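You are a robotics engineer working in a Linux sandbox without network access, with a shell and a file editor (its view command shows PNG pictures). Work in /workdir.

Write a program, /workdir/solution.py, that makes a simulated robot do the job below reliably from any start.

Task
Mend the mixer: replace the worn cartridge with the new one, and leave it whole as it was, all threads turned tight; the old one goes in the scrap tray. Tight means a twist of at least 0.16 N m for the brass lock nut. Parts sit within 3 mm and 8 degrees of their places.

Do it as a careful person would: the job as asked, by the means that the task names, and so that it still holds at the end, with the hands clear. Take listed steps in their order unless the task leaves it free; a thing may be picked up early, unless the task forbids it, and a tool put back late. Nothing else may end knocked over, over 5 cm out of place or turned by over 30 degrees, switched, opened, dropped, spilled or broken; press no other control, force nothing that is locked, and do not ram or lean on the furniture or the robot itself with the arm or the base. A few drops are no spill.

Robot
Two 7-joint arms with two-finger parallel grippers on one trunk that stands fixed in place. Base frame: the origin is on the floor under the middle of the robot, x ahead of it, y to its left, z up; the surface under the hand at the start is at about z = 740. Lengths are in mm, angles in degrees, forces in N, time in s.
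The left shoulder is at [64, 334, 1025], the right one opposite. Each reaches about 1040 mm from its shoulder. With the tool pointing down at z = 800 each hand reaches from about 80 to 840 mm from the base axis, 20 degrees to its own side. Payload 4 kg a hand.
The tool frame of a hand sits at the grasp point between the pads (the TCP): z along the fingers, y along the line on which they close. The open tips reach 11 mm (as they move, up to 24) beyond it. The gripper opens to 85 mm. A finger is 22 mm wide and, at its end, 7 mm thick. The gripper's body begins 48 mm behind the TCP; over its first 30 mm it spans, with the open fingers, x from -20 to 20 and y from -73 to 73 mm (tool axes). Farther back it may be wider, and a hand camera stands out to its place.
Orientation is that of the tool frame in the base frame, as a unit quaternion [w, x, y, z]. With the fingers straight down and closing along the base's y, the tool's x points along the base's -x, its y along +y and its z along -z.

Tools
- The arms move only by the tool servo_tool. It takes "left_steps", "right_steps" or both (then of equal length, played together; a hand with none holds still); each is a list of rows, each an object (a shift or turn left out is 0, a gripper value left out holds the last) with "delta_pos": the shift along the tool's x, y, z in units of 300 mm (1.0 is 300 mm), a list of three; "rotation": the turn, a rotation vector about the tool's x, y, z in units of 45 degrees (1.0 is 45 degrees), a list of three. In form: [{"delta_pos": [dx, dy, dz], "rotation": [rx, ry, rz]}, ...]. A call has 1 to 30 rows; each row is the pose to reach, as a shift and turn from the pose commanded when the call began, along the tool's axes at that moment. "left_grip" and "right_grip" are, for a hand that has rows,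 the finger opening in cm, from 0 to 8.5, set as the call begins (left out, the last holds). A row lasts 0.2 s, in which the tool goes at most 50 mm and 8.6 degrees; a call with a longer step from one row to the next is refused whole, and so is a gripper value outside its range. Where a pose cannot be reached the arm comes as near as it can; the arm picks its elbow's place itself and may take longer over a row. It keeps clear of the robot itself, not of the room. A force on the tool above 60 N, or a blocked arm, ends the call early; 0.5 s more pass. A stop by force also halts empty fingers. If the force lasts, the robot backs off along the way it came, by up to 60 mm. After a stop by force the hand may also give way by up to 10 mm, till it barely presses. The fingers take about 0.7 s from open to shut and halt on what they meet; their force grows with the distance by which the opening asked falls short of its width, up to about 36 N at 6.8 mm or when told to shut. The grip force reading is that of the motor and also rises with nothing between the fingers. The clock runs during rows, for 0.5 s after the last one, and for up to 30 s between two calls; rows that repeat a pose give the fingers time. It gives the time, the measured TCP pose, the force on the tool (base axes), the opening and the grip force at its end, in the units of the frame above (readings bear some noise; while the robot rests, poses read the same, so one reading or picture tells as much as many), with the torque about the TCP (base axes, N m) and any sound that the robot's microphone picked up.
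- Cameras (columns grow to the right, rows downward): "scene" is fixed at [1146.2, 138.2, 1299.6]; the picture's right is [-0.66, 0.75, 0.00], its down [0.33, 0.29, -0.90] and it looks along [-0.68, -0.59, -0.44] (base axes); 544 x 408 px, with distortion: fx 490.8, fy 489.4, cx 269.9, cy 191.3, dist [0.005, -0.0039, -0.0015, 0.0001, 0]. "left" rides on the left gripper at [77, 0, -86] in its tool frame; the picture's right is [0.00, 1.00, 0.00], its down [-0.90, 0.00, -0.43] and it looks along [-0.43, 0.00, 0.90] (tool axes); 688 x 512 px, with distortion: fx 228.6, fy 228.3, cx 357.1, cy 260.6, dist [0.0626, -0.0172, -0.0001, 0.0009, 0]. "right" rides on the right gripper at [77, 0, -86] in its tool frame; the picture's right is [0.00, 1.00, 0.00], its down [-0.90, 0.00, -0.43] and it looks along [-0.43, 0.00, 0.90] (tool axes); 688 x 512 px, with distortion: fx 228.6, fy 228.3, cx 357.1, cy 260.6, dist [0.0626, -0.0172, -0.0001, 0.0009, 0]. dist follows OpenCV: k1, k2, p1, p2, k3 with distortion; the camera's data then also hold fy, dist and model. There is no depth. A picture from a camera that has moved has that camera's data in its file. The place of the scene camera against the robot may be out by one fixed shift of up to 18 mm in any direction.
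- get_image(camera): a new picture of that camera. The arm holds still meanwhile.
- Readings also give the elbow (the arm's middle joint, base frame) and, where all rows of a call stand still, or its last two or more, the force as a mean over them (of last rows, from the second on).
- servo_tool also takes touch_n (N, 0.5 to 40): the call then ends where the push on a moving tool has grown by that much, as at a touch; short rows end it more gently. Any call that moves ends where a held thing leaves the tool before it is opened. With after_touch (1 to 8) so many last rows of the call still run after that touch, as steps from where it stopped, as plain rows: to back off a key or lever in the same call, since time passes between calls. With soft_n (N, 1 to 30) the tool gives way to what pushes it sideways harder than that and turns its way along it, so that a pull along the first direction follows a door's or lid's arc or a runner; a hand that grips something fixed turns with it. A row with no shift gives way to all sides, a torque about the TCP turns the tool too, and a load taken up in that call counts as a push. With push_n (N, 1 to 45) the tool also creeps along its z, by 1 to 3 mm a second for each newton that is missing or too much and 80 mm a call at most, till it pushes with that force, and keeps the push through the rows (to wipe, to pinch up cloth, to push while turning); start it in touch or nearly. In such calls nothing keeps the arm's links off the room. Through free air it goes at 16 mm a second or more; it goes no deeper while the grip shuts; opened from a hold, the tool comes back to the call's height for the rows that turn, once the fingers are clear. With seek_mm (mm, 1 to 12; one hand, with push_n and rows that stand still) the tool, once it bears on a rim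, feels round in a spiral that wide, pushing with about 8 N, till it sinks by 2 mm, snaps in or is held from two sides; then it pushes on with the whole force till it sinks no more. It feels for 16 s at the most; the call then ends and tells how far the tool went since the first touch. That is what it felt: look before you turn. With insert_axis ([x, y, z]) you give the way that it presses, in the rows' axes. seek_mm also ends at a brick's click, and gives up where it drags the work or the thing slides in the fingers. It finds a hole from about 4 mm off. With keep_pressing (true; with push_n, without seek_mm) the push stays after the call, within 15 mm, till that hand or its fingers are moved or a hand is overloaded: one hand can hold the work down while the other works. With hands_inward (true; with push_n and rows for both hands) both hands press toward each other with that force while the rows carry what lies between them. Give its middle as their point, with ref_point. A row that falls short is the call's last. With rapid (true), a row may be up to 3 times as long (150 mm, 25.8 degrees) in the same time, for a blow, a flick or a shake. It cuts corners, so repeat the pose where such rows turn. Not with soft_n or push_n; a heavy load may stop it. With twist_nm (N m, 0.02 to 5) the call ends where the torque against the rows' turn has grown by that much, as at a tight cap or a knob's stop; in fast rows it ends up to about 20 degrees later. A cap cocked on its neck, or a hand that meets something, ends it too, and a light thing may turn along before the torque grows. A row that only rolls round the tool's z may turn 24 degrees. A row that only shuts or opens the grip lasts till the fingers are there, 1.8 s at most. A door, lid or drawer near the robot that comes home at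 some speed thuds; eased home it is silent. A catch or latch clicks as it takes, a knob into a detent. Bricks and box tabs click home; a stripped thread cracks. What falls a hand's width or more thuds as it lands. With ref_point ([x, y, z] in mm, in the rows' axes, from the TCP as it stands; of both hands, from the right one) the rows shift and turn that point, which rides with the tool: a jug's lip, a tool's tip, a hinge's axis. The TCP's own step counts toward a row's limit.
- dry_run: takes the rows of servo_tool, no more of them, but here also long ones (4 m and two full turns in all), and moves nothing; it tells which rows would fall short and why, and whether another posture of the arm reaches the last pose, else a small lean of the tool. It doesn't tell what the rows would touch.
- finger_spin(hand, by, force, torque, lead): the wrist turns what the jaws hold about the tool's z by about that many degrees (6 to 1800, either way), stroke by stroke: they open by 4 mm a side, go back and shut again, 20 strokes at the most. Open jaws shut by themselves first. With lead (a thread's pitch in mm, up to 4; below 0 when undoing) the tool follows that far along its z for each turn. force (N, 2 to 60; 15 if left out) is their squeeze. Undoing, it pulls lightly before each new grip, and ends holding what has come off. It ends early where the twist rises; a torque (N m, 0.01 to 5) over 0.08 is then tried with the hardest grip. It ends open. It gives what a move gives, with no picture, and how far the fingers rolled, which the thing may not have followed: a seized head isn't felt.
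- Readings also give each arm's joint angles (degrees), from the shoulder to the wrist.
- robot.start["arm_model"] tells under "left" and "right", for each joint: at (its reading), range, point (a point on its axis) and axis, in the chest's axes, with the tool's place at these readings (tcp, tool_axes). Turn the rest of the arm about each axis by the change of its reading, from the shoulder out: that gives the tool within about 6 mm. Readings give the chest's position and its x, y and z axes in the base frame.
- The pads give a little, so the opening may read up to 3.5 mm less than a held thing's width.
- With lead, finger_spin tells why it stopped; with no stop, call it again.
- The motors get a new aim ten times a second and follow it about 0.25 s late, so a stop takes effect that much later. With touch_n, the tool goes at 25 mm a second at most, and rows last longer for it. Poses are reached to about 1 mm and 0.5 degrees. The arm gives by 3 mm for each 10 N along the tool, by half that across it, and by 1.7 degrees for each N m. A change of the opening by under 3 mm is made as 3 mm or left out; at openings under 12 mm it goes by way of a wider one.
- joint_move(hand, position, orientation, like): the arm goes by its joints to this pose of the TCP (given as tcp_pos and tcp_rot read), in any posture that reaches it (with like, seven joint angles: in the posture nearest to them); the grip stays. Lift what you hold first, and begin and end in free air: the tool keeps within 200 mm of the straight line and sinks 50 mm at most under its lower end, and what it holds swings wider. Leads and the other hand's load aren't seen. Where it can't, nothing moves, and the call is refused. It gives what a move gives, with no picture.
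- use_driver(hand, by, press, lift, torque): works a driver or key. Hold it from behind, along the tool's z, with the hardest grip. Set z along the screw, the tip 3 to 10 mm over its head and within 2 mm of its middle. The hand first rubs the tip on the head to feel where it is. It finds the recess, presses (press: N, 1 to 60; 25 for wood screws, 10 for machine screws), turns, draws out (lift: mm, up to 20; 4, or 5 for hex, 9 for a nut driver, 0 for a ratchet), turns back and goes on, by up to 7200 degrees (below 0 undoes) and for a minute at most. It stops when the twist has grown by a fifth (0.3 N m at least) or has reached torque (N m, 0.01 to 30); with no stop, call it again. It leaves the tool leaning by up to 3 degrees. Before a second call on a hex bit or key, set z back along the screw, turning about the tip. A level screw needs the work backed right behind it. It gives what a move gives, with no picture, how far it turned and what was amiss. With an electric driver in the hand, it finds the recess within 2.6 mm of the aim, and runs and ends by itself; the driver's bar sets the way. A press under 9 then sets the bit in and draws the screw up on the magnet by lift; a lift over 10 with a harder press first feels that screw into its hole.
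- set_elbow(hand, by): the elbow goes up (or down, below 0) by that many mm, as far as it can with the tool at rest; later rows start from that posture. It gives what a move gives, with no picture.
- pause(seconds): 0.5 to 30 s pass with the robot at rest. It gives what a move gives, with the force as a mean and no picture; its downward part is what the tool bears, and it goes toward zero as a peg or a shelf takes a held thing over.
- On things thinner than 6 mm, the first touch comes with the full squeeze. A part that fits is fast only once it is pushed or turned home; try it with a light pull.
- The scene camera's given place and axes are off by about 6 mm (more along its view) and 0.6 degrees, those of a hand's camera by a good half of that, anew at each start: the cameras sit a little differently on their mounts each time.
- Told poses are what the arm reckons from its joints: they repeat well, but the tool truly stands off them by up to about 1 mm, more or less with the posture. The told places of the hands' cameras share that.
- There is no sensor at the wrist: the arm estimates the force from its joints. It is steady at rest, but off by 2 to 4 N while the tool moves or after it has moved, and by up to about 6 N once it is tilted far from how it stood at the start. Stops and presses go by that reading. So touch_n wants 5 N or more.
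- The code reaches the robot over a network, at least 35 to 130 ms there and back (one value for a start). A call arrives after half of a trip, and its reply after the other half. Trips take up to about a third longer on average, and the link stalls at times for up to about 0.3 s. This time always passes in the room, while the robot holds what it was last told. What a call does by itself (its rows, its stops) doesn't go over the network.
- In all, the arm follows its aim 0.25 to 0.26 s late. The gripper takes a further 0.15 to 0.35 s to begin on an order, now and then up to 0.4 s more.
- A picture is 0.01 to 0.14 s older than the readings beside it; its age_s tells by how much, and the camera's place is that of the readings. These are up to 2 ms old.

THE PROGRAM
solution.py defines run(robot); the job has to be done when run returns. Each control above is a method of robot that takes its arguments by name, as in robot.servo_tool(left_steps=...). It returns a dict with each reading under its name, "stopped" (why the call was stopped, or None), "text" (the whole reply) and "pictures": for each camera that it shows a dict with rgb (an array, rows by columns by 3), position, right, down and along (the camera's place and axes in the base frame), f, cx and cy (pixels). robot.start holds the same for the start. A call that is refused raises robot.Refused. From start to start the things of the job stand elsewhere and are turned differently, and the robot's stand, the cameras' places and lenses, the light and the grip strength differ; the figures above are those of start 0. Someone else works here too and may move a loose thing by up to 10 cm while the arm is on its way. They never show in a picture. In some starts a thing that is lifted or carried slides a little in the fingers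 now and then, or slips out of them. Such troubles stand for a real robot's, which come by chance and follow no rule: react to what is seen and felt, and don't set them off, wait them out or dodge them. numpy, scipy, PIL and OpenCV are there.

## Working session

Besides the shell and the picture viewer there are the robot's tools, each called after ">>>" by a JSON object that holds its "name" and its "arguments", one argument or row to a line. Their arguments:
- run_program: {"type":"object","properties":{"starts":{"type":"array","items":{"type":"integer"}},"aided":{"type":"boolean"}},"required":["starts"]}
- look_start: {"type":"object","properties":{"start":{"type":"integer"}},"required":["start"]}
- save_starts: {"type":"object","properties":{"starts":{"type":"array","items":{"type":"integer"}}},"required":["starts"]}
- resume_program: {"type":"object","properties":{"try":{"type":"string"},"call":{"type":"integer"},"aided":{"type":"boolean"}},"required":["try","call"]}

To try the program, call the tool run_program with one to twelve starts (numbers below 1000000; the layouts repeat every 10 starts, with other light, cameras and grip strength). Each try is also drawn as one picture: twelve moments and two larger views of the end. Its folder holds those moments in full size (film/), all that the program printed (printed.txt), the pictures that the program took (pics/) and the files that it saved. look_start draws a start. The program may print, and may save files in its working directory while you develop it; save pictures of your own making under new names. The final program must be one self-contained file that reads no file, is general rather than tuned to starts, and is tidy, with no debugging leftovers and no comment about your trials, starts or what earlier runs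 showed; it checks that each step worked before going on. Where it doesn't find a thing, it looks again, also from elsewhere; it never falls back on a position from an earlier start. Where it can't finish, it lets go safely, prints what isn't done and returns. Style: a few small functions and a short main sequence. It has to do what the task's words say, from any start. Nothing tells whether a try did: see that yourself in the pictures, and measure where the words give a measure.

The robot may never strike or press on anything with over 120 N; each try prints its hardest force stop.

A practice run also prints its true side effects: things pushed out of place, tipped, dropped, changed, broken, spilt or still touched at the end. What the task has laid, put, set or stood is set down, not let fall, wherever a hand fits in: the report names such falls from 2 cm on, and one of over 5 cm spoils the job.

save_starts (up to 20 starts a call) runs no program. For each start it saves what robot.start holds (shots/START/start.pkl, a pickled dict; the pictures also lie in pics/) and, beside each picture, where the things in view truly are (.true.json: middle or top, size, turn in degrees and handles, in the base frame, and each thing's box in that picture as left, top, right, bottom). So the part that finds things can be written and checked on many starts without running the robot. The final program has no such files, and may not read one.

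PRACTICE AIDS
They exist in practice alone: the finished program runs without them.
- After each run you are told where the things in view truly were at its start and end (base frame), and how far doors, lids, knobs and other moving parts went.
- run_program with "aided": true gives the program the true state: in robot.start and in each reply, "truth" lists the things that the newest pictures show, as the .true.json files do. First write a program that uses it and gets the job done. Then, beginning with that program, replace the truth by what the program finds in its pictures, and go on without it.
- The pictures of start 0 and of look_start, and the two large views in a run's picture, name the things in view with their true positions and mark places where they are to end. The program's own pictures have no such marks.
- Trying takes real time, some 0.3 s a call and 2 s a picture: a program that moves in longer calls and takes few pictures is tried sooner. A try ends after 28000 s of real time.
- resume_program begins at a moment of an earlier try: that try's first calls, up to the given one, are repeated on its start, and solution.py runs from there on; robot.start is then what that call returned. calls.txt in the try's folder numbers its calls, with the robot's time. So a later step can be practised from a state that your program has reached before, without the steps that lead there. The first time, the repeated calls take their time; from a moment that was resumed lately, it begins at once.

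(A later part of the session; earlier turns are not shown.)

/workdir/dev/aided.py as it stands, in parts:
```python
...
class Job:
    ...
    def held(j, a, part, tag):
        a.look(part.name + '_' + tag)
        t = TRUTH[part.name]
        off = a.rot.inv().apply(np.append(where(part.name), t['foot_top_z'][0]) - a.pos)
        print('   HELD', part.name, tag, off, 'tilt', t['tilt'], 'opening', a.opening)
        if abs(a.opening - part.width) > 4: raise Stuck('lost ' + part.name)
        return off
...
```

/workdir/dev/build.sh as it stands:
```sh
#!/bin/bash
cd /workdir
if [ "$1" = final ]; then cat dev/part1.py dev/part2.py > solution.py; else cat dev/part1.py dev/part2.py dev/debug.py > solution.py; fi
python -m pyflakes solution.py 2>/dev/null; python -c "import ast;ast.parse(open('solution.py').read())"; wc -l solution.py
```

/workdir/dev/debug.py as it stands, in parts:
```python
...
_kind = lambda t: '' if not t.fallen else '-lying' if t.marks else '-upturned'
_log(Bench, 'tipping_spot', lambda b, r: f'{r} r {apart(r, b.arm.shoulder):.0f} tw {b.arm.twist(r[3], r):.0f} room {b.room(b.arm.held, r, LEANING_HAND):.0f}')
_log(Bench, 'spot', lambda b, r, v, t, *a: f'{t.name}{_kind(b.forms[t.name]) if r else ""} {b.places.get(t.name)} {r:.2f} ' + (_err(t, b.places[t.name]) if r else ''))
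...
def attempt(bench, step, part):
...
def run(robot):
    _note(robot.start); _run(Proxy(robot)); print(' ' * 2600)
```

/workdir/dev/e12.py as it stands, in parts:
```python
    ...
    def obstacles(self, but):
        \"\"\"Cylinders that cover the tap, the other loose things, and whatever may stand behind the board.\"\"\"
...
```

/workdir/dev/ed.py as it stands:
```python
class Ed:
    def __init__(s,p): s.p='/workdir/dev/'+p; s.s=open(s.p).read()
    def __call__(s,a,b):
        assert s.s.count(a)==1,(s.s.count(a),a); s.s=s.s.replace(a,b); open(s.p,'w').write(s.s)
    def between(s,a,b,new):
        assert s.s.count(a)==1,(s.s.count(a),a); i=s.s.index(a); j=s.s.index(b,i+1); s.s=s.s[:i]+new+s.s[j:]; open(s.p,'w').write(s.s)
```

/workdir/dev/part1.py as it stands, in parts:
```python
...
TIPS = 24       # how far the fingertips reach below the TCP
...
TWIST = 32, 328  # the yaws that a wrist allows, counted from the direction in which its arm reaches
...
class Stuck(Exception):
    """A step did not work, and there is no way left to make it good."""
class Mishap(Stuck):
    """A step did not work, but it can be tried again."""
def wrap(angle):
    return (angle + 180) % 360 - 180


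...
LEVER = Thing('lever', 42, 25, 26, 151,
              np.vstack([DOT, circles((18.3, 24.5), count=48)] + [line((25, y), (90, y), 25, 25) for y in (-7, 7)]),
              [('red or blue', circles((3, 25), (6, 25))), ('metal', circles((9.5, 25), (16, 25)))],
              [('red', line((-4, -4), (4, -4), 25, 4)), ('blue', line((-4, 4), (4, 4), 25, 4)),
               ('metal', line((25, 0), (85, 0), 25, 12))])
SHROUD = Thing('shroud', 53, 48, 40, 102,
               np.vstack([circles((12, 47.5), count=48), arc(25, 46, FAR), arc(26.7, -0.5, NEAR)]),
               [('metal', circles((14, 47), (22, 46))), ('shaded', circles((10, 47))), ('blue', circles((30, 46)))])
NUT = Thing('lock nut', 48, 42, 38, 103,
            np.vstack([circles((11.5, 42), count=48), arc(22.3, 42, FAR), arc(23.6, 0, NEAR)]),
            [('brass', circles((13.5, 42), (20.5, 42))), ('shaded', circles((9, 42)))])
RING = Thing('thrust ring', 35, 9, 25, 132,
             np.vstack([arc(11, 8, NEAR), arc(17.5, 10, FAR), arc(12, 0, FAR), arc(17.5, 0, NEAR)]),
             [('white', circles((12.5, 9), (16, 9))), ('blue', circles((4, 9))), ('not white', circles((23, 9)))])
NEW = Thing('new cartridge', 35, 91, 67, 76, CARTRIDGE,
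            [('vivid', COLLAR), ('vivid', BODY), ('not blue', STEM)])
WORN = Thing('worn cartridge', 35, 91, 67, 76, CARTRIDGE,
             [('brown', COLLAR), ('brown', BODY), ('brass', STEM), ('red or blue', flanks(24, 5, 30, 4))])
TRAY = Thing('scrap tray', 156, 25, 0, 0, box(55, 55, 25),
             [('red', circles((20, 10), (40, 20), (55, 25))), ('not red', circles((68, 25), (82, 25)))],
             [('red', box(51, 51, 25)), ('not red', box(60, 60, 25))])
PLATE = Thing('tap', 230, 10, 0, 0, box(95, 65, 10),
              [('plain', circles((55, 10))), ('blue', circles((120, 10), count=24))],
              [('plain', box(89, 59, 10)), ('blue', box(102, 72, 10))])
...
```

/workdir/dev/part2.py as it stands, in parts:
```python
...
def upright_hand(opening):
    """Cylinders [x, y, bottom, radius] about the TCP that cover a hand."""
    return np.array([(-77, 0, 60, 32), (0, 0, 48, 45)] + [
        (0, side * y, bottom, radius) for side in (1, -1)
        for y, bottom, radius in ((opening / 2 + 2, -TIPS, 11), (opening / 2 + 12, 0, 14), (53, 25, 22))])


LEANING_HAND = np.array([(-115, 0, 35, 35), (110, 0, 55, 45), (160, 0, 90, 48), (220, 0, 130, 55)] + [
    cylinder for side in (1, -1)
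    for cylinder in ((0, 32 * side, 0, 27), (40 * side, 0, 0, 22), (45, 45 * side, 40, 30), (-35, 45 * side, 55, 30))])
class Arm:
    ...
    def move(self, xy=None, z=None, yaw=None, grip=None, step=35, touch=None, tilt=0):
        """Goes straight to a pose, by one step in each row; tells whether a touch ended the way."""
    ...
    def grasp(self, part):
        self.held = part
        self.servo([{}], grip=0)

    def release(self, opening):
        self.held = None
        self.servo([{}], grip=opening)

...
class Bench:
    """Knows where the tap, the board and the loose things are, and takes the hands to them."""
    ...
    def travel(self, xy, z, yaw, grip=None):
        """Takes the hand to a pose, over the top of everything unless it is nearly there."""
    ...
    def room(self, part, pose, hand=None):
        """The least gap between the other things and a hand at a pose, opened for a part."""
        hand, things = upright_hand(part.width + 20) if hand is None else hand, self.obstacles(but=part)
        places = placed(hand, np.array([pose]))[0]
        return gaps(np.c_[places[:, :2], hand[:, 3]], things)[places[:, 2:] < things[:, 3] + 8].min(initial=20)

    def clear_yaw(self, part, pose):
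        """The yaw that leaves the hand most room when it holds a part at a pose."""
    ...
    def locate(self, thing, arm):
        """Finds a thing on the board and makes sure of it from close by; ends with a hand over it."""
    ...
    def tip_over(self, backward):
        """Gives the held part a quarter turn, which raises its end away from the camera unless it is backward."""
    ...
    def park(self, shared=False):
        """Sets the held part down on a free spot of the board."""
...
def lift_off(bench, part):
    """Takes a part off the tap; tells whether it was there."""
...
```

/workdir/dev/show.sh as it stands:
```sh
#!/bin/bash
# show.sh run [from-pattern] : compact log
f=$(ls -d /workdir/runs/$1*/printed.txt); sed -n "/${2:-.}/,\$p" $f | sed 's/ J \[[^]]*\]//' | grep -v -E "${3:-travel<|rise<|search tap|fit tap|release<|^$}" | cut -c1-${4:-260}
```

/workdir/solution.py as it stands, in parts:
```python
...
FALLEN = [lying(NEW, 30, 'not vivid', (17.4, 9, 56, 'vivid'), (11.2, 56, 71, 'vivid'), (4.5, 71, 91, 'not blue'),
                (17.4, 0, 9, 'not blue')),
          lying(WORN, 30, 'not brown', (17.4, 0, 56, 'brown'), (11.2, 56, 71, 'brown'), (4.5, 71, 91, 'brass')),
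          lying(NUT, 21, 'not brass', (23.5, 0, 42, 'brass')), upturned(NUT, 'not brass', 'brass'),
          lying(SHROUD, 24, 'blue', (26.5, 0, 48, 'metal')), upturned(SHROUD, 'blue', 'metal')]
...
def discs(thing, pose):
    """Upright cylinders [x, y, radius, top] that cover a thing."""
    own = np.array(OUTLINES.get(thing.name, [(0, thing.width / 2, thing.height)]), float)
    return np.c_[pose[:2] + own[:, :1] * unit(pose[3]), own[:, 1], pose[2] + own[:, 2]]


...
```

```bash
cd /workdir/dev; cat >> e12.py <<'E'
e("""def upright_hand(opening):
    \"\"\"Cylinders [x, y, bottom, radius] about the TCP that cover a hand.\"\"\"
    return np.array([(-77, 0, 60, 32), (0, 0, 48, 45)] + [
        (0, side * y, bottom, radius) for side in (1, -1)
        for y, bottom, radius in ((opening / 2 + 2, -TIPS, 11), (opening / 2 + 12, 0, 14), (53, 25, 22))])
""", """def upright_hand(part):
    \"\"\"Cylinders [x, y, bottom, radius] about the TCP that cover a hand, opened for a part.\"\"\"
    return np.array([(-77, 0, 60, 32), (0, 0, 48, 45)] + [
        (0, side * y, bottom, radius) for side in (1, -1)
        for y, bottom, radius in ((part.width / 2 + 12, -TIPS, 11), (part.width / 2 + 22, 0, 14), (53, 25, 22))])
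""")
e("""        arm = self.arm

        def worth(yaw):""", """        arm, hand, things = self.arm, upright_hand(part), self.obstacles(but=part)

        def worth(yaw):""")
e("self.room(part, [*pose[:2], pose[2] + part.hold, yaw]) - askew", "room(hand, [*pose[:2], pose[2] + part.hold, yaw], things) - askew")
e("        arm, part = self.arm, self.arm.held\n        poses = (np.r_", "        arm, things = self.arm, self.obstacles(but=self.arm.held)\n        poses = (np.r_")
e("self.room(part, pose, LEANING_HAND)", "room(LEANING_HAND, pose, things)")
e("there is no room to stand the {part.name} up", "there is no room to stand the {arm.held.name} up")
e("""self.clear_yaw(part, pose) + turn, pose), *TWIST)
        if self.room(part, [*pose[:2], z, yaw]) < 0:""", """self.clear_yaw(part, pose) + turn + 90 * part.fallen, pose), *TWIST)
        if room(upright_hand(part), [*pose[:2], z, yaw], self.obstacles(but=part)) < 0:""")
e("part = held or self.forms.get(thing.name, thing)\n        part = WORN if part is TRAY else part", "part = held or (WORN if thing is TRAY else self.forms[thing.name])")
e("turns, guess = [0, 120, 240], self.places[thing.name]", "turns, guess = [70 * self.retries + turn for turn in (0, 120, 240)], self.places[thing.name]")
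e("elif score > 0.72:\n                return True", "elif score > self.forms[thing.name].needs:\n                return True")
e.between("    def pick(self, part, arm):", "    def tip_over(", '''    def in_the_way(self, part, pose):
        """The standing parts that leave a hand little room to grip a part at a pose."""
        bodies = self.bodies(part, TRAY, WORN)
        return [self.forms[name] for name, body in bodies.items()
                if not self.forms[name].fallen and room(upright_hand(part), pose, body) < 10]

    def pick(self, part, arm):
        """Picks a part off the board; one that has fallen over is first given room and stood up."""
        for _ in range(8):
            pose, form = self.locate(part, arm), self.forms[part.name]
            z, yaw = pose[2] + form.hold, self.clear_yaw(form, pose)
            neighbours = form.fallen and self.in_the_way(form, [*pose[:2], z, yaw])
            if neighbours:
                self.pick(neighbours[0], self.arm)
                self.park()
                continue
            self.travel(pose, self.arm.aim[2], yaw)
            if self.arm.move(z=z, step=5, touch=10):
                raise Mishap(f'the fingers met something on their way to the {part.name}')
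            self.arm.grasp(form)
            self.arm.move(z=self.arm.aim[2] + 30, step=10)
            self.held_turn = wrap(pose[3] - self.arm.yaw)
            del self.places[part.name]
            if not form.fallen:
                return
            self.tip_over(backward=part.height > part.width and abs(self.held_turn) > 90)
        raise Stuck(f'the {part.name} could not be stood up')

''')
e("""    if not bench.arm.held and (part.name in bench.places or not lift_off(bench, part)):
        bench.pick(part, bench.main)
    if bench.arm.held.fallen:
        raise Stuck(f'the {part.name} could not be stood up')
""", """    if bench.arm.held and bench.arm.held is not part:
        bench.park()
    if not bench.arm.held and (part.name in bench.places or not lift_off(bench, part)):
        bench.pick(part, bench.main)
""")
e("        self.places[part.name] = pose\n        arm.release(part.width + 20)", "        self.places[part.name], self.forms[part.name] = pose, part\n        arm.release(part.width + 20)")
e("""    for tries_left in range(5, -1, -1):
        try:
            return step(bench, part)
        except Mishap as mishap:
            if not tries_left:
                raise
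""", """    for bench.retries in range(RETRIES + 1):
        try:
            return step(bench, part)
        except Mishap as mishap:
            if bench.retries == RETRIES:
                raise
""")
e.between("def run(robot):", "    try:\n        withdraw", '''def run(robot):
    bench, undone = Bench(robot), []
    steps = [(prepare, PLATE), *[(take_off, part) for part in (LEVER, SHROUD, NUT, RING)], (take, WORN), (scrap, WORN),
             *[(put_on, part) for part in (NEW, RING, NUT, SHROUD, LEVER)]]
    while steps:
        step, part = steps.pop(0)
        try:
            attempt(bench, step, part)
        except (Stuck, robot.Refused) as reason:
            print(f'Given up: {reason}.')
            undone.append((step, part))
            if step is not scrap:  # the mixer can be put together wherever the old cartridge lies
                break
    print(*[f'Not done: {step.__name__} {part.name}.' for step, part in undone + steps] or ['The mixer is mended.'], sep='\\n')
''')
e = Ed('part1.py')
e("TIGHT = 0.3 ", "RETRIES = 5     # of a step after a mishap\nTIGHT = 0.3 ")
E
python e12.py && sed -i 's/room {b.room(b.arm.held, r, LEANING_HAND):.0f}/room {room(LEANING_HAND, r, b.obstacles(b.arm.held)):.0f}/; s/, .forms., .variations.)}/, "forms")}/' debug.py && grep -n "forms" debug.py | cut -c1-220; grep -n "OUTLINES\|\.room(" *.py | grep -v "_v[123]\|whole\|^e[0-9]" | cut -c1-150; cat t14.py
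```

```text
67:_log(Bench, 'spot', lambda b, r, v, t, *a: f'{t.name}{_kind(b.forms[t.name]) if r else ""} {b.places.get(t.name)} {r:.2f} ' + (_err(t, b.places[t.name]) if r else ''))
87:    pickle.dump(({k: v for k, v in vars(bench).items() if k not in ('robot', 'arms', 'arm', 'main', "forms")}, [a.mount for a in bench.arms],
t15.py:13:        out.append(f"r{apart(p,a.shoulder):.0f} tw{a.twist(p[3],p)*side%360:3.0f} g{B.room(part,p,LEANING_HAND):2.0f} in{inside(p,B.board):3
turn.py:30:        OUTLINES['x'] = [(0, 70, 1)]
import sys,time,os; sys.path.insert(0,'/workdir/dev')
from data import *; from whole import *
from multiprocessing import Pool
N={'tap lever':LEVER,'chrome shroud':SHROUD,'brass lock nut':NUT,'thrust ring':RING,'new cartridge':NEW,'worn cartridge':WORN,'scrap tray':TRAY}
ONLY=os.environ.get('ONLY','')
def fake(p):
    T=p['truth']; b=T['mixer tap body']; tap=np.array(b['centre'][:2])+37*unit(b['yaw']); d=b['yaw']+180
    B=Bench.__new__(Bench); B.tap=np.r_[tap,751,d]; B.floor=751; B.forms={}
    B.board=(tap+30*unit(d)+45*unit(d+90),(890,346),d)
    B.places={t.name:np.r_[where(p,n)[:2],751,T[n]['yaw']+180] for n,t in N.items() if n in T and 740<T[n]['foot_top_z'][0]<770}
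    return B
def job(f):
    p=load(f); v=None; out=[]; T=p['truth']
    if 'mixer tap body' not in T: return out
    for n,t in N.items():
        if ONLY not in n or n not in T: continue
        c=np.array(T[n]['centre'],float); tilt=T[n]['tilt']
        if t is LEVER: c[:2]=where(p,n)[:2]
        if not 765<c[2]<812 and not (t.name in (RING.name,LEVER.name,TRAY.name) and 752<c[2]<785): continue
        if min(abs(tilt-a) for a in (0,90,180))>4 or t is LEVER and tilt>4: continue
        top=c[2]+(t.width if tilt==90 else t.height)/2
        if not(apart(c,p['tcp'])<(45 if tilt else 15) and 28<p['tcp'][2]-top<(220 if tilt else 60 if t is not TRAY else 110)): continue
        if p['opening']<t.width+10 and t is not TRAY: continue
        v=v or View(p); B=fake(p)
        s=B.spot(v,t,c,150); form=B.forms.get(t.name); pose=B.places.get(t.name)
        kind=lambda f: None if f is None else 0 if not f.fallen else 90 if f.marks else 180
        cc=v.contrast(form.edges,pose[None],1)[0] if s else 0
        B=fake(p); fs=B.spot(v,t,c,150,[c[:2]+40*unit(a)*k for a in range(0,360,45) for k in ((0,1) if t is not TRAY else (0,1,2))])
        out.append((n,tilt%180 if t is RING else tilt,f[14:-4],s,cc,kind(form),apart(pose,c) if s else -1,fs,kind(B.forms.get(t.name)),v.contrast(B.forms[t.name].edges,B.places[t.name][None],1)[0] if fs else 0,B.places.get(t.name)))
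    return out
if __name__=='__main__':
    F=[f for pat in sys.argv[1:] for f in files(pat+'/v*') if any(k in f for k in('locate','closeups','_views'))]
    with Pool(2) as P: R=sum(P.map(job,F),[])
    pickle.dump(R,open('/tmp/R.pkl','wb'))
    for n in N:
      for tilt in (0,90,180):
        S=[x for x in R if x[0]==n and abs(x[1]-tilt)<5]
        if not S: continue
        G=[x for x in S if x[5]==tilt]
        print('##',n,tilt,len(G),'/',len(S),'score',np.percentile([x[3] for x in G]or[0],[0,10,50]),'c',np.percentile([x[4] for x in G]or[0],[0,10,50]),'d',np.percentile([x[6] for x in G]or[0],[0,50,100]))
        for x in S:
            if x[5]!=tilt or x[3]<0.76: print('     WRONG/LOW',x[2],'s%.2f c%.2f'%x[3:5],x[5],'d%.0f'%x[6])
        for x in sorted(S,key=lambda x:-x[7])[:2]:
            if x[7]>0.68: print('     false',x[2],'s%.2f'%x[7],x[8],'c%.2f'%x[9],x[10])
```

```bash
cd /workdir/dev; cat > e13.py <<'E'
from ed import Ed
e = Ed('part2.py')
e("*[discs(part, pose) for pose in shunned]])", "*[[*pose[:2], 60, self.floor] for pose in shunned]])")
e("""    def park(self, shared=False):
        \"\"\"Sets the held part down on a free spot of the board.\"\"\"
        part, shunned = self.arm.held, []
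""", """    def park(self, shared=False, shunned=()):
        \"\"\"Sets the held part down on a free spot of the board, well away from the shunned poses.\"\"\"
        part, shunned = self.arm.held, list(shunned)
""")
e("""                self.pick(neighbours[0], self.arm)
                self.park()
""", """                self.pick(neighbours[0], self.arm)
                self.park(shunned=[pose])
""")
e = Ed('inject.py')
e("(6, 7, rng.choice([4, 9]), rng.choice([3, 10]))", "(7, 8, rng.choice([4, 10]))")
E
python e13.py; cd /workdir; dev/build.sh; cat dev/inject.py >> solution.py; python -c "
import importlib.util as u; s=u.spec_from_file_location('s','solution.py'); m=u.module_from_spec(s); s.loader.exec_module(m); print(m.FALLEN[0].body)"
```

```text
1071 solution.py
[(np.float64(-21.25), 17.5, 35), (np.float64(3.25), 17.5, 35), (np.float64(27.75), 17.5, 35), (np.float64(52.25), 17.5, 35)]
```

>>> {"name": "run_program", "arguments": {
  "starts": [61,63,66,64,60,67],
  "aided": true
}}

```text
start 61: the program ran to its end; ended at 365 s after 157 calls; force stops 0; side effects: none; picture: runs/031_start61/film.png
truly, at the start (base frame, mm): new cartridge middle [399.0, 22.0, 796.0], turned -100.0 degrees; tap lever middle [521.0, 218.0, 913.0], turned -90.0 degrees; chrome shroud middle [521.0, 180.0, 877.0], turned -90.0 degrees; scrap tray top [514.0, -68.0, 755.0], turned -134.0 degrees; scrap tray middle [514.0, -68.0, 763.0], turned 46.0 degrees; mixer tap body middle [521.0, 217.0, 809.0], turned -90.0 degrees
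truly, at the end (base frame, mm): new cartridge middle [399.0, 22.0, 796.0], turned -100.0 degrees; thrust ring middle [534.0, 189.0, 887.0], turned -81.0 degrees; tap lever middle [401.0, 298.0, 763.0], turned -89.0 degrees; brass lock nut middle [507.0, 358.0, 775.0], turned -63.0 degrees; chrome shroud middle [392.0, 161.0, 775.0], turned -50.0 degrees; worn cartridge middle [535.0, 189.0, 872.0], turned -81.0 degrees; scrap tray top [514.0, -68.0, 755.0], turned -134.0 degrees

start 63: the program ran to its end; ended at 1059 s after 469 calls; force stops 0; side effects: mixer cartridge was dropped, not set down; mixer worn was dropped, not set down; mixer nut was dropped, not set down; picture: runs/031_start63/film.png
truly, at the start (base frame, mm): new cartridge middle [576.0, -145.0, 796.0], turned 130.0 degrees; tap lever middle [571.0, 68.0, 913.0], turned -90.0 degrees; chrome shroud middle [571.0, 30.0, 877.0], turned -90.0 degrees; scrap tray top [546.0, -270.0, 755.0], turned 90.0 degrees; mixer tap body middle [571.0, 67.0, 809.0], turned -90.0 degrees; blue work board middle [526.0, 60.0, 745.0], turned -90.0 degrees; scrap tray middle [546.0, -270.0, 763.0], turned -90.0 degrees
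truly, at the end (base frame, mm): new cartridge middle [572.0, 31.0, 872.0], turned -103.0 degrees; tap lever middle [571.0, 70.0, 913.0], turned -90.0 degrees; chrome shroud middle [572.0, 31.0, 877.0], turned -90.0 degrees; worn cartridge middle [546.0, -272.0, 800.0], turned -14.0 degrees; scrap tray top [547.0, -270.0, 755.0], turned 90.0 degrees; scrap tray middle [547.0, -270.0, 763.0], turned -90.0 degrees

start 66: the program ran to its end; ended at 817 s after 360 calls; force stops 0; side effects: mixer cartridge was dropped, not set down; mixer worn was dropped, not set down; mixer nut was dropped, not set down; picture: runs/031_start66/film.png
truly, at the start (base frame, mm): new cartridge middle [375.0, -446.0, 796.0], turned 24.0 degrees; tap lever middle [593.0, -426.0, 913.0], turned -135.0 degrees; chrome shroud middle [566.0, -453.0, 877.0], turned -135.0 degrees; scrap tray top [336.0, -648.0, 755.0], turned 45.0 degrees; scrap tray middle [336.0, -648.0, 763.0], turned -135.0 degrees; mixer tap body middle [593.0, -427.0, 809.0], turned -135.0 degrees; blue work board middle [556.0, -400.0, 745.0], turned -135.0 degrees
truly, at the end (base frame, mm): new cartridge middle [567.0, -453.0, 872.0], turned -165.0 degrees; tap lever middle [595.0, -426.0, 913.0], turned -135.0 degrees; chrome shroud middle [567.0, -453.0, 877.0], turned -135.0 degrees; worn cartridge middle [338.0, -648.0, 800.0], turned -50.0 degrees; scrap tray top [337.0, -648.0, 755.0], turned 45.0 degrees; scrap tray middle [337.0, -648.0, 763.0], turned -135.0 degrees; mixer tap body middle [593.0, -427.0, 809.0], turned -135.0 degrees; blue work board middle [556.0, -400.0, 745.0], turned -135.0 degrees

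start 64: the program ran to its end; ended at 830 s after 374 calls; force stops 0; side effects: mixer worn was dropped, not set down; picture: runs/031_start64/film.png
truly, at the start (base frame, mm): new cartridge middle [357.0, -45.0, 796.0], turned -102.0 degrees; tap lever middle [521.0, 218.0, 913.0], turned -90.0 degrees; chrome shroud middle [521.0, 180.0, 877.0], turned -90.0 degrees; scrap tray top [496.0, -120.0, 755.0], turned 90.0 degrees; mixer tap body middle [521.0, 217.0, 809.0], turned -90.0 degrees; scrap tray middle [496.0, -120.0, 763.0], turned -90.0 degrees; blue work board middle [476.0, 210.0, 745.0], turned -90.0 degrees
truly, at the end (base frame, mm): new cartridge middle [543.0, -30.0, 769.0], turned -78.0 degrees; thrust ring middle [341.0, 299.0, 755.0], turned -42.0 degrees; tap lever middle [401.0, 297.0, 763.0], turned -90.0 degrees; brass lock nut middle [411.0, 68.0, 772.0], turned 99.0 degrees; chrome shroud middle [390.0, 160.0, 775.0], turned -45.0 degrees; worn cartridge middle [530.0, -152.0, 781.0], turned -127.0 degrees; scrap tray top [497.0, -122.0, 755.0], turned 90.0 degrees

start 60: the program ran to its end; ended at 943 s after 437 calls; force stops 0; side effects: mixer worn was dropped, not set down; picture: runs/031_start60/film.png
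truly, at the start (base frame, mm): new cartridge middle [477.0, -357.0, 796.0], turned -7.0 degrees; tap lever middle [699.0, -320.0, 913.0], turned -135.0 degrees; chrome shroud middle [672.0, -347.0, 877.0], turned -135.0 degrees; scrap tray top [465.0, -513.0, 755.0], turned 30.0 degrees; blue work board middle [662.0, -294.0, 745.0], turned -135.0 degrees; mixer tap body middle [699.0, -321.0, 809.0], turned -135.0 degrees
truly, at the end (base frame, mm): new cartridge middle [673.0, -347.0, 872.0], turned -52.0 degrees; thrust ring middle [673.0, -346.0, 887.0], turned -132.0 degrees; tap lever middle [609.0, -231.0, 763.0], turned -136.0 degrees; brass lock nut middle [481.0, -351.0, 775.0], turned -42.0 degrees; chrome shroud middle [693.0, -148.0, 775.0], turned -120.0 degrees; worn cartridge middle [588.0, -301.0, 769.0], turned 123.0 degrees; scrap tray top [489.0, -460.0, 755.0], turned 137.0 degrees; scrap tray middle [489.0, -460.0, 763.0], turned -43.0 degrees

start 67: the program ran to its end; ended at 725 s after 320 calls; force stops 0; side effects: none; picture: runs/031_start67/film.png
truly, at the start (base frame, mm): new cartridge middle [585.0, -61.0, 796.0], turned -37.0 degrees; tap lever middle [621.0, 118.0, 913.0], turned -90.0 degrees; chrome shroud middle [621.0, 80.0, 877.0], turned -90.0 degrees; scrap tray top [572.0, -189.0, 755.0], turned -180.0 degrees; scrap tray middle [572.0, -189.0, 763.0], turned 0.0 degrees; mixer tap body middle [621.0, 117.0, 809.0], turned -90.0 degrees
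truly, at the end (base frame, mm): new cartridge middle [585.0, -61.0, 796.0], turned -37.0 degrees; thrust ring middle [621.0, 81.0, 887.0], turned -90.0 degrees; tap lever middle [501.0, 218.0, 763.0], turned -89.0 degrees; brass lock nut middle [503.0, 368.0, 772.0], turned 83.0 degrees; chrome shroud middle [493.0, 102.0, 775.0], turned 38.0 degrees; worn cartridge middle [621.0, 81.0, 872.0], turned -90.0 degrees; scrap tray top [572.0, -189.0, 755.0], turned -180.0 degrees
```

```bash
cd /workdir; for s in 61 63 66 64 60 67; do echo "#### $s"; grep -E "^(INJECT|Trying|Given|Not done|The |===)|tipping_spot|TRUE.*tilt (9|8|18|17)" runs/031_start$s/printed.txt | cut -c1-130 | uniq | grep -v "step [123] " | head -50; done
```

```text
#### 61
=== [108] step 4 after call 55: take_off lock nut
INJECT drop of lock nut at [475.6 296.2 978.9]
Trying again: the lock nut is not in the fingers.
        TRUE brass lock nut [507.0, 358.0, 775.0] yaw -63.0 tilt 90 [741.0, 808.0]
Trying again: the fingers met something on their way to the lock nut.
Trying again: the left hand did not get where it was sent.
Given up: the left hand did not get where it was sent.
Not done: take_off lock nut.
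Not done: take_off thrust ring.
Not done: take worn cartridge.
Not done: scrap worn cartridge.
Not done: put_on new cartridge.
Not done: put_on thrust ring.
Not done: put_on lock nut.
Not done: put_on shroud.
Not done: put_on lever.
#### 63
=== [107] step 4 after call 55: take_off lock nut
INJECT drop of lock nut at [507.4 -63.1 976.9]
Trying again: the lock nut is not in the fingers.
        TRUE brass lock nut [440.0, -149.0, 772.0] yaw 45.0 tilt 180 [751.0, 793.0]
      . tipping_spot [ 429.6 -185.4  750.4 -228. ] r 400 tw 110 room 8 (2.2s)
        TRUE brass lock nut [429.0, -181.0, 775.0] yaw -138.0 tilt 90 [741.0, 808.0]
      . tipping_spot [ 429.6 -185.4  750.4 -228. ] r 400 tw 110 room 8 (2.3s)
        TRUE brass lock nut [429.0, -184.0, 772.0] yaw 80.0 tilt 180 [751.0, 793.0]
      . tipping_spot [ 429.6 -185.4  750.4 -228. ] r 400 tw 110 room 8 (2.2s)
Trying again: the lock nut is not in the fingers.
        TRUE brass lock nut [442.0, -183.0, 772.0] yaw 79.0 tilt 180 [751.0, 793.0]
      . tipping_spot [ 429.6 -185.4  750.4 -228. ] r 400 tw 110 room 8 (2.3s)
        TRUE brass lock nut [432.0, -178.0, 775.0] yaw -138.0 tilt 90 [741.0, 808.0]
      . tipping_spot [ 429.6 -185.4  750.4 -228. ] r 400 tw 110 room 8 (2.4s)
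Trying again: the lock nut is not in the fingers.
        TRUE brass lock nut [463.0, -131.0, 772.0] yaw -144.0 tilt 180 [751.0, 793.0]
=== [506] step 5 after call 229: take_off thrust ring
=== [532] step 6 after call 243: take worn cartridge
=== [547] step 7 after call 250: scrap worn cartridge
INJECT drop of worn cartridge at [ 558.5 -135.3  977. ]
Trying again: the worn cartridge is not in the fingers.
=== [599] step 8 after call 279: put_on new cartridge
INJECT drop of new cartridge at [573.4 -45.4 977.3]
Trying again: the new cartridge is not in the fingers.
        TRUE new cartridge [551.0, -156.0, 769.0] yaw -130.0 tilt 90 [749.0, 788.0]
      . tipping_spot [ 624.6 -151.3  750.4  -92. ] r 595 tw 250 room 11 (2.5s)
=== [722] step 9 after call 338: put_on thrust ring
=== [749] step 10 after call 353: put_on lock nut
      . tipping_spot [ 624.6 -151.3  750.4  -92. ] r 595 tw 250 room 11 (2.2s)
        TRUE brass lock nut [625.0, -155.0, 774.0] yaw -2.0 tilt 90 [741.0, 807.0]
      . tipping_spot [ 624.6 -151.3  750.4  -92. ] r 595 tw 250 room 11 (2.2s)
=== [989] step 11 after call 432: put_on shroud
=== [1026] step 12 after call 452: put_on lever
The mixer is mended.
#### 66
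=== [122] step 4 after call 57: take_off lock nut
=== [210] step 5 after call 92: take_off thrust ring
=== [239] step 6 after call 107: take worn cartridge
=== [255] step 7 after call 114: scrap worn cartridge
INJECT drop of worn cartridge at [ 441.6 -558.3  978.2]
Trying again: the worn cartridge is not in the fingers.
=== [314] step 8 after call 146: put_on new cartridge
INJECT drop of new cartridge at [ 476.1 -449.8  977.5]
Trying again: the new cartridge is not in the fingers.
        TRUE new cartridge [439.0, -408.0, 769.0] yaw -135.0 tilt 90 [745.0, 792.0]
      . tipping_spot [ 378.3 -451.7  750.7 -130. ] r 340 tw 250 room 20 (2.4s)
=== [491] step 9 after call 231: put_on thrust ring
=== [517] step 10 after call 245: put_on lock nut
Trying again: the lock nut is not in the fingers.
INJECT drop of lock nut at [ 594.2 -293.7  977.9]
Trying again: the lock nut is not in the fingers.
=== [742] step 11 after call 321: put_on shroud
=== [779] step 12 after call 341: put_on lever
The mixer is mended.
#### 64
=== [106] step 4 after call 54: take_off lock nut
INJECT drop of lock nut at [457.9 116.3 977.2]
Trying again: the lock nut is not in the fingers.
=== [256] step 5 after call 115: take_off thrust ring
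=== [283] step 6 after call 129: take worn cartridge
=== [298] step 7 after call 136: scrap worn cartridge
INJECT drop of worn cartridge at [499.  -45.  977.8]
Trying again: the worn cartridge is not in the fingers.
Given up: the worn cartridge was not found on the board within reach.
=== [681] step 8 after call 309: put_on new cartridge
INJECT drop of new cartridge at [434.8  63.3 977.5]
Trying again: the new cartridge is not in the fingers.
        TRUE new cartridge [543.0, -30.0, 769.0] yaw -78.0 tilt 90 [748.0, 789.0]
Trying again: the fingers met something on their way to the new cartridge.
Given up: the fingers met something on their way to the new cartridge.
Not done: scrap worn cartridge.
Not done: put_on new cartridge.
Not done: put_on thrust ring.
Not done: put_on lock nut.
Not done: put_on shroud.
Not done: put_on lever.
#### 60
=== [111] step 4 after call 53: take_off lock nut
=== [202] step 5 after call 88: take_off thrust ring
=== [231] step 6 after call 103: take worn cartridge
=== [246] step 7 after call 110: scrap worn cartridge
INJECT drop of worn cartridge at [ 594.  -410.2  977.9]
Trying again: the worn cartridge is not in the fingers.
        TRUE worn cartridge [595.0, -369.0, 780.0] yaw 141.0 tilt 89 [756.0, 805.0]
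      . tipping_spot [ 530.4 -316.7  751.1 -228. ] r 475 tw 130 room -5 (2.3s)
=== [351] step 8 after call 163: put_on new cartridge
INJECT drop of new cartridge at [ 563.2 -351.5  977.7]
Trying again: the new cartridge is not in the fingers.
        TRUE new cartridge [516.0, -336.0, 769.0] yaw -103.0 tilt 90 [749.0, 788.0]
      . tipping_spot [ 485.4 -348.3  751.1 -132. ] r 430 tw 230 room 20 (2.1s)
=== [481] step 9 after call 225: put_on thrust ring
=== [509] step 10 after call 241: put_on lock nut
INJECT drop of lock nut at [ 644.8 -406.3  977.8]
Trying again: the lock nut is not in the fingers.
        TRUE brass lock nut [541.0, -479.0, 774.0] yaw 46.0 tilt 90 [741.0, 807.0]
      . tipping_spot [ 485.4 -348.3  751.1 -132. ] r 430 tw 230 room 20 (2.3s)
        TRUE brass lock nut [480.0, -351.0, 772.0] yaw 82.0 tilt 180 [751.0, 793.0]
        TRUE worn cartridge [588.0, -301.0, 769.0] yaw 123.0 tilt 90 [746.0, 791.0]
      . tipping_spot [ 485.4 -348.3  751.1 -132. ] r 430 tw 230 room 20 (2.2s)
        TRUE brass lock nut [481.0, -352.0, 774.0] yaw -42.0 tilt 90 [741.0, 807.0]
      . tipping_spot [ 485.4 -348.3  751.1 -132. ] r 430 tw 230 room 20 (3.5s)
        TRUE brass lock nut [484.0, -350.0, 772.0] yaw 82.0 tilt 180 [751.0, 793.0]
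      . tipping_spot [ 485.4 -348.3  751.1 -132. ] r 430 tw 230 room 20 (2.3s)
        TRUE brass lock nut [482.0, -352.0, 775.0] yaw -42.0 tilt 90 [742.0, 808.0]
      . tipping_spot [ 485.4 -348.3  751.1 -132. ] r 430 tw 230 room 20 (2.3s)
        TRUE brass lock nut [483.0, -350.0, 772.0] yaw 82.0 tilt 180 [751.0, 793.0]
      . tipping_spot [ 485.4 -348.3  751.1 -132. ] r 430 tw 230 room 20 (2.3s)
        TRUE brass lock nut [482.0, -351.0, 775.0] yaw -42.0 tilt 90 [742.0, 808.0]
      . tipping_spot [ 485.4 -348.3  751.1 -132. ] r 430 tw 230 room 20 (1.8s)
        TRUE brass lock nut [484.0, -351.0, 772.0] yaw 82.0 tilt 180 [751.0, 793.0]
      . tipping_spot [ 485.4 -348.3  751.1 -132. ] r 430 tw 230 room 20 (2.0s)
Given up: the lock nut could not be stood up.
Not done: put_on lock nut.
Not done: put_on shroud.
Not done: put_on lever.
#### 67
=== [103] step 4 after call 53: take_off lock nut
INJECT drop of lock nut at [570.7  46.  977.4]
Trying again: the lock nut is not in the fingers.
        TRUE brass lock nut [512.0, -18.0, 775.0] yaw -80.0 tilt 90 [747.0, 803.0]
      . tipping_spot [502.3 366.1 750.8  94. ] r 445 tw 90 room 20 (2.4s)
        TRUE chrome shroud [503.0, 367.0, 778.0] yaw -176.0 tilt 90 [749.0, 806.0]
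      . tipping_spot [502.3 366.1 750.8  94. ] r 445 tw 90 room 20 (2.4s)
        TRUE brass lock nut [503.0, 369.0, 772.0] yaw 83.0 tilt 180 [751.0, 793.0]
      . tipping_spot [502.3 366.1 750.8  94. ] r 445 tw 90 room 20 (2.2s)
        TRUE brass lock nut [503.0, 370.0, 775.0] yaw -176.0 tilt 90 [747.0, 803.0]
      . tipping_spot [502.3 366.1 750.8  94. ] r 445 tw 90 room 20 (2.6s)
        TRUE brass lock nut [503.0, 369.0, 772.0] yaw 83.0 tilt 180 [751.0, 793.0]
      . tipping_spot [502.3 366.1 750.8  94. ] r 445 tw 90 room 20 (2.3s)
        TRUE brass lock nut [504.0, 370.0, 775.0] yaw -176.0 tilt 90 [747.0, 803.0]
      . tipping_spot [502.3 366.1 750.8  94. ] r 445 tw 90 room 20 (2.3s)
        TRUE brass lock nut [502.0, 369.0, 772.0] yaw 83.0 tilt 180 [751.0, 793.0]
      . tipping_spot [502.3 366.1 750.8  94. ] r 445 tw 90 room 20 (2.6s)
        TRUE brass lock nut [503.0, 370.0, 775.0] yaw -176.0 tilt 90 [747.0, 802.0]
      . tipping_spot [502.3 366.1 750.8  94. ] r 445 tw 90 room 20 (2.3s)
Given up: the lock nut could not be stood up.
Not done: take_off lock nut.
Not done: take_off thrust ring.
Not done: take worn cartridge.
Not done: scrap worn cartridge.
Not done: put_on new cartridge.
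Not done: put_on thrust ring.
Not done: put_on lock nut.
Not done: put_on shroud.
Not done: put_on lever.
```

```bash
cd /workdir; X='travel<|rise<|search|fit |^$|rest<|turn_nut|roll<'; echo "## 60"; dev/show.sh 031_start60 'INJECT drop of worn' "$X" 190 | head -60;  echo "## 61"; dev/show.sh 031_start61 'INJECT' 'search|fit |^$' 230 | head -60
```

```text
## 60
INJECT drop of worn cartridge at [ 594.  -410.2  977.9]
Trying again: the worn cartridge is not in the fingers.
[250.3] release r [ 489.6 -496.4  977.6] yaw 45.3 F [ 1.9 -1.7  0.1] T 0.22 open 54.7 {'right_grip': 5.5}  
        TRUE worn cartridge [595.0, -369.0, 780.0] yaw 141.0 tilt 89 [756.0, 805.0]
[252.5] look v020_view_tap_lift_off
[255.1] lift_off<take r [ 673.1 -347.4  958.5] yaw 45.3 F [ 0.8 -1.8  2.2] T 0.09 open 54.7   
[258.5] lift_off<take r [ 673.3 -347.   894.3] yaw 45.3 F [ 0.  -1.9 -0.9] T -0.05 open 54.7 {'touch_n': 10}  
[260.2] grasp<lift_off r [ 673.3 -347.   894.5] yaw 45.3 F [-0.1 -1.8 -0.8] T -0.03 open 0.0 {'right_grip': 0.0}  
[261.8] release<lift_off r [ 673.3 -347.   894.6] yaw 45.3 F [-0.1 -1.8 -0.9] T -0.04 open 54.7 {'right_grip': 5.5}  
[266.2] look v021_locate_pick
      . spot worn cartridge-lying [ 586.3 -383.3  761.1   46.8] 0.76 ERR [ -8.7 -14.3   5.1] tilt 89.0 (2.7s)
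[273.0] look v022_inspect_locate
      . spot worn cartridge-lying [ 585.5 -381.6  761.1   50.8] 0.80 ERR [ -9.5 -12.6   5.1] tilt 89.0 (2.0s)
[284.3] pick<take r [ 585.1 -380.9  789.1] yaw -129.4 F [0.5 0.6 0.8] T 0.19 open 58.1 {'touch_n': 10}  
[286.2] grasp<pick r [ 585.2 -381.   789.3] yaw -129.4 F [0.4 0.6 0.9] T 0.19 open 34.0 {'right_grip': 0.0}  
[287.5] pick<take r [ 584.4 -381.   818.7] yaw -129.4 F [-0.3 -0.7 -1. ] T 0.06 open 34.0   
      . tipping_spot [ 530.4 -316.7  751.1 -228. ] r 475 tw 130 room -5 (2.3s)
[299.4] feel<new r [ 529.9 -317.2  777. ] yaw 132.2 F [ 1.6 -0.8  0.6] T 0.13 open 34.0 {'touch_n': 6.5} STOP row 11 (right hand): TOUCH 
      . feel -2.1 
[300.5] release<tip_over r [ 530.  -317.1  777.1] yaw 132.2 F [ 1.9 -0.3  0.1] T 0.14 open 44.9 {'right_grip': 4.5}  
[302.4] tip_over<pick r [ 530.6 -317.1  780. ] yaw 132.0 tilt -33 F [ 3.4 -1.4  2.6] T 0.13 open 44.9   
[303.9] grasp<tip_over r [ 530.3 -317.3  779.8] yaw 131.9 tilt -33 F [ 1.9 -3.   2.3] T 0.06 open 34.3 {'right_grip': 0.0}  
[305.0] tip_over<pick r [ 530.1 -316.6  820.9] yaw 131.9 tilt -33 F [ 1.2 -1.  -0.2] T -0.01 open 34.3   
[308.1] tip_over<pick r [ 530.  -316.5  820.8] yaw 131.9 tilt 52 F [-0.4 -2.9 -0.6] T 0.39 open 34.3   
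[311.0] tip_over<pick r [ 530.4 -316.7  783.3] yaw 131.8 tilt 52 F [-1.2 -2.2  1.6] T 0.54 open 34.3 {'touch_n': 6.5} STOP row 12 (right hand): TOUCH 
[312.2] release<tip_over r [ 530.4 -316.6  783.3] yaw 131.8 tilt 52 F [-1.3 -2.3  0.8] T 0.52 open 55.1 {'right_grip': 5.5}  
[313.7] tip_over<pick r [ 530.7 -317.4  891.1] yaw 132.4 tilt 52 F [-1.1 -2.5  0.1] T 0.37 open 55.1   
        TRUE worn cartridge [536.0, -323.0, 796.0] yaw 76.0 tilt 0 [751.0, 842.0]
[322.4] look v023_inspect_locate
      . spot worn cartridge [ 535.8 -322.4  751.1  -65.9] 0.93 ERR [-0.2  0.6  0.1] tilt 0.0 (2.1s)
[333.4] pick<take r [ 535.4 -322.2  817.4] yaw -134.5 F [ 2.1 -1.7  0.8] T 0.14 open 58.5 {'touch_n': 10}  
[334.7] grasp<pick r [ 535.6 -322.2  818.7] yaw -134.5 F [ 1.2 -1.4  2.1] T 0.09 open 34.7 {'right_grip': 0.0}  
[336.1] pick<take r [ 535.5 -322.   848.6] yaw -134.5 F [-0.1 -0.8 -1.3] T -0.04 open 34.7   
        TRUE worn cartridge [464.0, -518.0, 849.0] yaw 146.0 tilt 1 [803.0, 895.0]
[341.8] look v024_inspect_locate
      . spot scrap tray [ 466.1 -510.8  751.1   29.3] 0.85 ERR [1.1 2.2 0.1] tilt 0.0 (1.8s)
[347.2] feel<new r [ 465.9 -510.7  822.5] yaw -64.4 F [ 1.5 -0.1  1.3] T 0.08 open 34.7 {'touch_n': 6.5} STOP row 10 (right hand): TOUCH 
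      . feel 0.4 
[348.5] release<set_down r [ 465.9 -510.7  822.5] yaw -64.4 F [ 1.6 -0.2  0.9] T 0.09 open 55.8 {'right_grip': 5.5}  
[349.9] set_down<scrap r [ 466.5 -510.5  891.5] yaw -64.4 F [ 1.1 -2.1 -0.1] T -0.02 open 55.8   
        TRUE worn cartridge [467.0, -511.0, 800.0] yaw 147.0 tilt 0 [755.0, 846.0]
[350.9] look v025_inspect_locate
      . spot worn cartridge [ 466.6 -509.6  755.1  -64.9] 0.98 ERR [-0.4  1.4  0.1] tilt 0.0 (1.9s)
=== [351] step 8 after call 163: put_on new cartridge
[358.2] look v026_inspect_locate
      . spot new cartridge [ 478.1 -355.6  751.1 -133.2] 0.97 ERR [1.1 1.4 0.1] tilt 0.0 (2.5s)
[365.2] pick<take r [ 478.9 -356.3  817.7] yaw -134.9 F [-0.8 -1.3  0.4] T 0.10 open 55.8 {'touch_n': 10}  
[366.6] grasp<pick r [ 478.9 -356.1  818. ] yaw -134.5 F [-0.2 -0.5  1.6] T 0.12 open 34.3 {'right_grip': 0.0}  
[367.9] pick<take r [ 478.6 -356.   847.5] yaw -134.5 F [ 1.5 -1.5  1.1] T 0.03 open 34.3   
INJECT drop of new cartridge at [ 563.2 -351.5  977.7]
Trying again: the new cartridge is not in the fingers.
[375.3] release r [ 597.3 -350.4  977.6] yaw 115.8 F [-0.4 -1.3 -0.3] T 0.10 open 55.1 {'right_grip': 5.5}  
[376.2]  r [ 597.3 -350.3  978.9] yaw 115.8 F [-0.7 -0.6 -0.1] T 0.11 open 55.8   
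        TRUE new cartridge [516.0, -336.0, 769.0] yaw -103.0 tilt 90 [749.0, 788.0]
[378.8] look v027_view_tap_lift_off
[381.4] lift_off<take r [ 672.2 -345.6  958.7] yaw 45.6 F [ 0.2 -1.7  0.2] T 0.11 open 55.8   
[384.7] lift_off<take r [ 672.2 -346.1  894.3] yaw 45.6 F [ 1.4 -2.3  0.8] T 0.03 open 55.1 {'touch_n': 10}  
[386.5] grasp<lift_off r [ 672.2 -346.1  894.6] yaw 45.6 F [ 1.3 -2.3  0.8] T 0.03 open 0.0 {'right_grip': 0.0}  
[388.0] release<lift_off r [ 672.2 -346.2  894.6] yaw 45.6 F [ 1.3 -2.3  0.8] T 0.03 open 55.8 {'right_grip': 5.5}  
[392.5] look v028_locate_pick
## 61
INJECT drop of lock nut at [475.6 296.2 978.9]
[196.3] travel<set_down l [431.5 411.3 979.1] yaw -89.5 F [ 1.1 -1.1  0.5] T 0.00 open 57.2 {'left_grip': 5.7}  ['heard: thud']
Trying again: the lock nut is not in the fingers.
[197.6] release l [431.6 411.2 979. ] yaw -89.5 F [ 1.3 -1.   0.4] T 0.01 open 68.4 {'left_grip': 6.8}  
[202.6] travel<view_tap l [513.7 201.1 976.8] yaw 106.1 F [ 0.  -0.4  0.9] T -0.05 open 68.4 {'left_grip': 6.8}  
[203.9] travel<view_tap l [521.6 180.6 976.9] yaw 90.5 F [ 1.4 -1.1 -0.3] T -0.39 open 68.4 {'left_grip': 6.8}  
[204.9] travel<view_tap l [521.6 180.8 978.2] yaw 90.5 F [ 1.4 -1.1 -0.8] T -0.34 open 68.4   
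        TRUE thrust ring [521.0, 180.0, 887.0] yaw -90.0 tilt 0 [883.0, 892.0]
        TRUE brass lock nut [463.0, 336.0, 772.0] yaw -92.0 tilt 0 [751.0, 793.0]
[204.9] look v016_view_tap_lift_off
[207.4] lift_off<take l [521.2 180.8 957.9] yaw 90.5 F [ 0.3 -0.7  0.1] T -0.04 open 68.4   
[210.7] lift_off<take l [521.4 181.2 900.2] yaw 90.6 F [2.  0.2 0.5] T 0.11 open 68.4 {'touch_n': 10}  
[212.1] grasp<lift_off l [521.4 181.1 900.5] yaw 90.2 F [1.5 0.4 0.7] T 0.19 open 34.8 {'left_grip': 0.0}  
[213.6] release<lift_off l [521.4 181.1 900.5] yaw 90.2 F [1.4 0.4 0.6] T 0.19 open 68.0 {'left_grip': 6.8}  
[215.0] rise<travel l [521.2 180.6 978.9] yaw 90.2 F [ 1.2 -0.6 -0.5] T -0.06 open 68.0   
[218.2] travel<locate l [481.6 206.8 998.1] yaw -179.3 F [ 1.4 -0.2  0.4] T -0.15 open 68.0   
[218.2] look v017_locate_pick
      . spot lock nut [464.4 335.1 751.7 125.2] 1.00 ERR [ 1.4 -0.9  0.7] tilt 0.0 (3.0s)
[226.1] travel<hover l [463.8 335.  978.4] yaw 32.3 F [ 1.2 -1.1 -0.7] T 0.05 open 70.8 {'left_grip': 7.0}  
[226.1] look v018_inspect_locate
      . spot lock nut [463.  336.1 751.7  34.5] 1.00 ERR [-0.   0.1  0.7] tilt 0.0 (1.6s)
[233.1] travel<pick l [463.4 334.8 978.7] yaw -162.5 F [ 0.5  0.3 -0.1] T -0.16 open 70.8   
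[236.9] travel<pick l [463.1 335.9 978.5] yaw -44.7 F [1.4 0.7 0. ] T -0.18 open 70.8   
[243.5] pick<take l [462.6 335.8 834.7] yaw -44.7 F [ 0.2 -1.  -0.3] T -0.01 open 70.8 {'touch_n': 10}  
[246.2] pick<take l [463.1 336.2 789.5] yaw -44.7 F [ 1.8 -1.3  0.3] T 0.16 open 70.8 {'touch_n': 10}  
[247.9] grasp<pick l [463.  335.9 789.7] yaw -44.7 F [ 1.6 -1.1  0.3] T 0.11 open 47.6 {'left_grip': 0.0}  
[249.4] pick<take l [463.  336.  819.6] yaw -44.7 F [ 0.3 -0.4 -2.9] T -0.09 open 47.6   
      . free_spot lock nut [431.6 410.5 751.7  90.4] 
[251.1] rise<travel l [462.8 336.  958.2] yaw -44.6 F [ 0.3 -0.1 -1.5] T -0.22 open 18.8  STOP row 5 (left hand): the held thing left the tool; the commanded pose is now the measured one 
Trying again: the lock nut is not in the fingers.
[252.8] release l [462.7 335.8 958.3] yaw -44.6 F [-0.1 -0.3 -1.7] T -0.16 open 68.4 {'left_grip': 6.8}  
[254.2]  l [462.9 336.2 978.7] yaw -44.6 F [ 1.4 -0.2 -1.8] T -0.11 open 68.4   
[259.3] travel<view_tap l [505.7 223.1 977.8] yaw 152.6 F [-0.1 -0.9  0.6] T 0.04 open 68.4 {'left_grip': 6.8}  
[261.7] travel<view_tap l [521.5 180.6 977.7] yaw 90.3 F [1.4 0.2 0.2] T 0.14 open 68.4 {'left_grip': 6.8}  
        TRUE brass lock nut [507.0, 358.0, 775.0] yaw -63.0 tilt 90 [741.0, 808.0]
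[261.7] look v019_view_tap_lift_off
[264.4] lift_off<take l [521.1 180.8 958.6] yaw 90.4 F [ 0.9  0.  -1. ] T 0.07 open 68.4   
[267.7] lift_off<take l [521.3 181.  900.4] yaw 90.4 F [ 1.3 -0.2  1.4] T -0.03 open 68.4 {'touch_n': 10}  
[270.1] grasp<lift_off l [521.4 181.1 900.7] yaw 90.4 F [1.  0.  1.3] T -0.05 open 34.8 {'left_grip': 0.0}  
[271.5] release<lift_off l [521.4 181.2 900.7] yaw 90.4 F [1.  0.  1.3] T -0.05 open 68.0 {'left_grip': 6.8}  
[272.9] rise<travel l [521.  181.1 979. ] yaw 90.4 F [ 0.  -0.1 -0.8] T -0.07 open 68.0   
[276.2] travel<locate l [481.9 206.2 998.2] yaw -179.8 F [ 1.4 -0.5 -0.2] T -0.12 open 68.0   
[276.2] look v020_locate_pick
      . spot lock nut None 0.00  (3.0s)
[281.9] travel<locate l [483.8 -45.8 999.4] yaw -179.9 F [ 1.2  0.3 -0.8] T -0.15 open 68.0   
[281.9] look v021_locate_pick
      . spot lock nut None 0.00  (2.5s)
[288.4] travel<locate l [478.9 459.3 996.8] yaw -179.7 F [-1.4 -1.6 -0.8] T 0.12 open 68.0   
[289.4] travel<locate l [479.  459.1 998.2] yaw -179.7 F [-1.1 -1.  -0.6] T 0.16 open 68.0   
[289.4] look v022_locate_pick
      . spot lock nut-lying [509.3 359.6 751.7  26.2] 0.93 ERR [ 2.3  1.6 10.7] tilt 90.0 (2.4s)
[295.7] travel<hover l [509.5 359.9 978.3] yaw 76.4 F [ 0.1  0.5 -0.6] T -0.02 open 70.8 {'left_grip': 7.0}  
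[297.4] travel<hover l [508.8 360.3 838. ] yaw 76.5 F [ 0.3 -0.5  0. ] T 0.02 open 70.8   
[297.4] look v023_inspect_locate
      . spot lock nut-lying [502.9 359.1 751.7  26.9] 0.78 ERR [-4.1  1.1 10.7] tilt 90.0 (1.5s)
[300.9] rise<travel l [508.9 360.  978.8] yaw 76.4 F [ 1.  -0.8 -0.8] T -0.04 open 70.8   
[305.2] travel<pick l [503.1 358.8 978.3] yaw -153.2 F [ 0.3 -0.8  0.5] T 0.05 open 70.8   
[307.2] travel<pick l [504.5 355.7 842.8] yaw -153.4 F [ 1.3 -5.8 10.5] T -0.08 open 74.8   
[308.4] pick<take l [503.3 359.  842.8] yaw -153.3 F [ 0.5 -1.   6.7] T -0.02 open 75.2 {'touch_n': 10} STOP row 3 (left hand): TOUCH 
Trying again: the fingers met something on their way to the lock nut.
```

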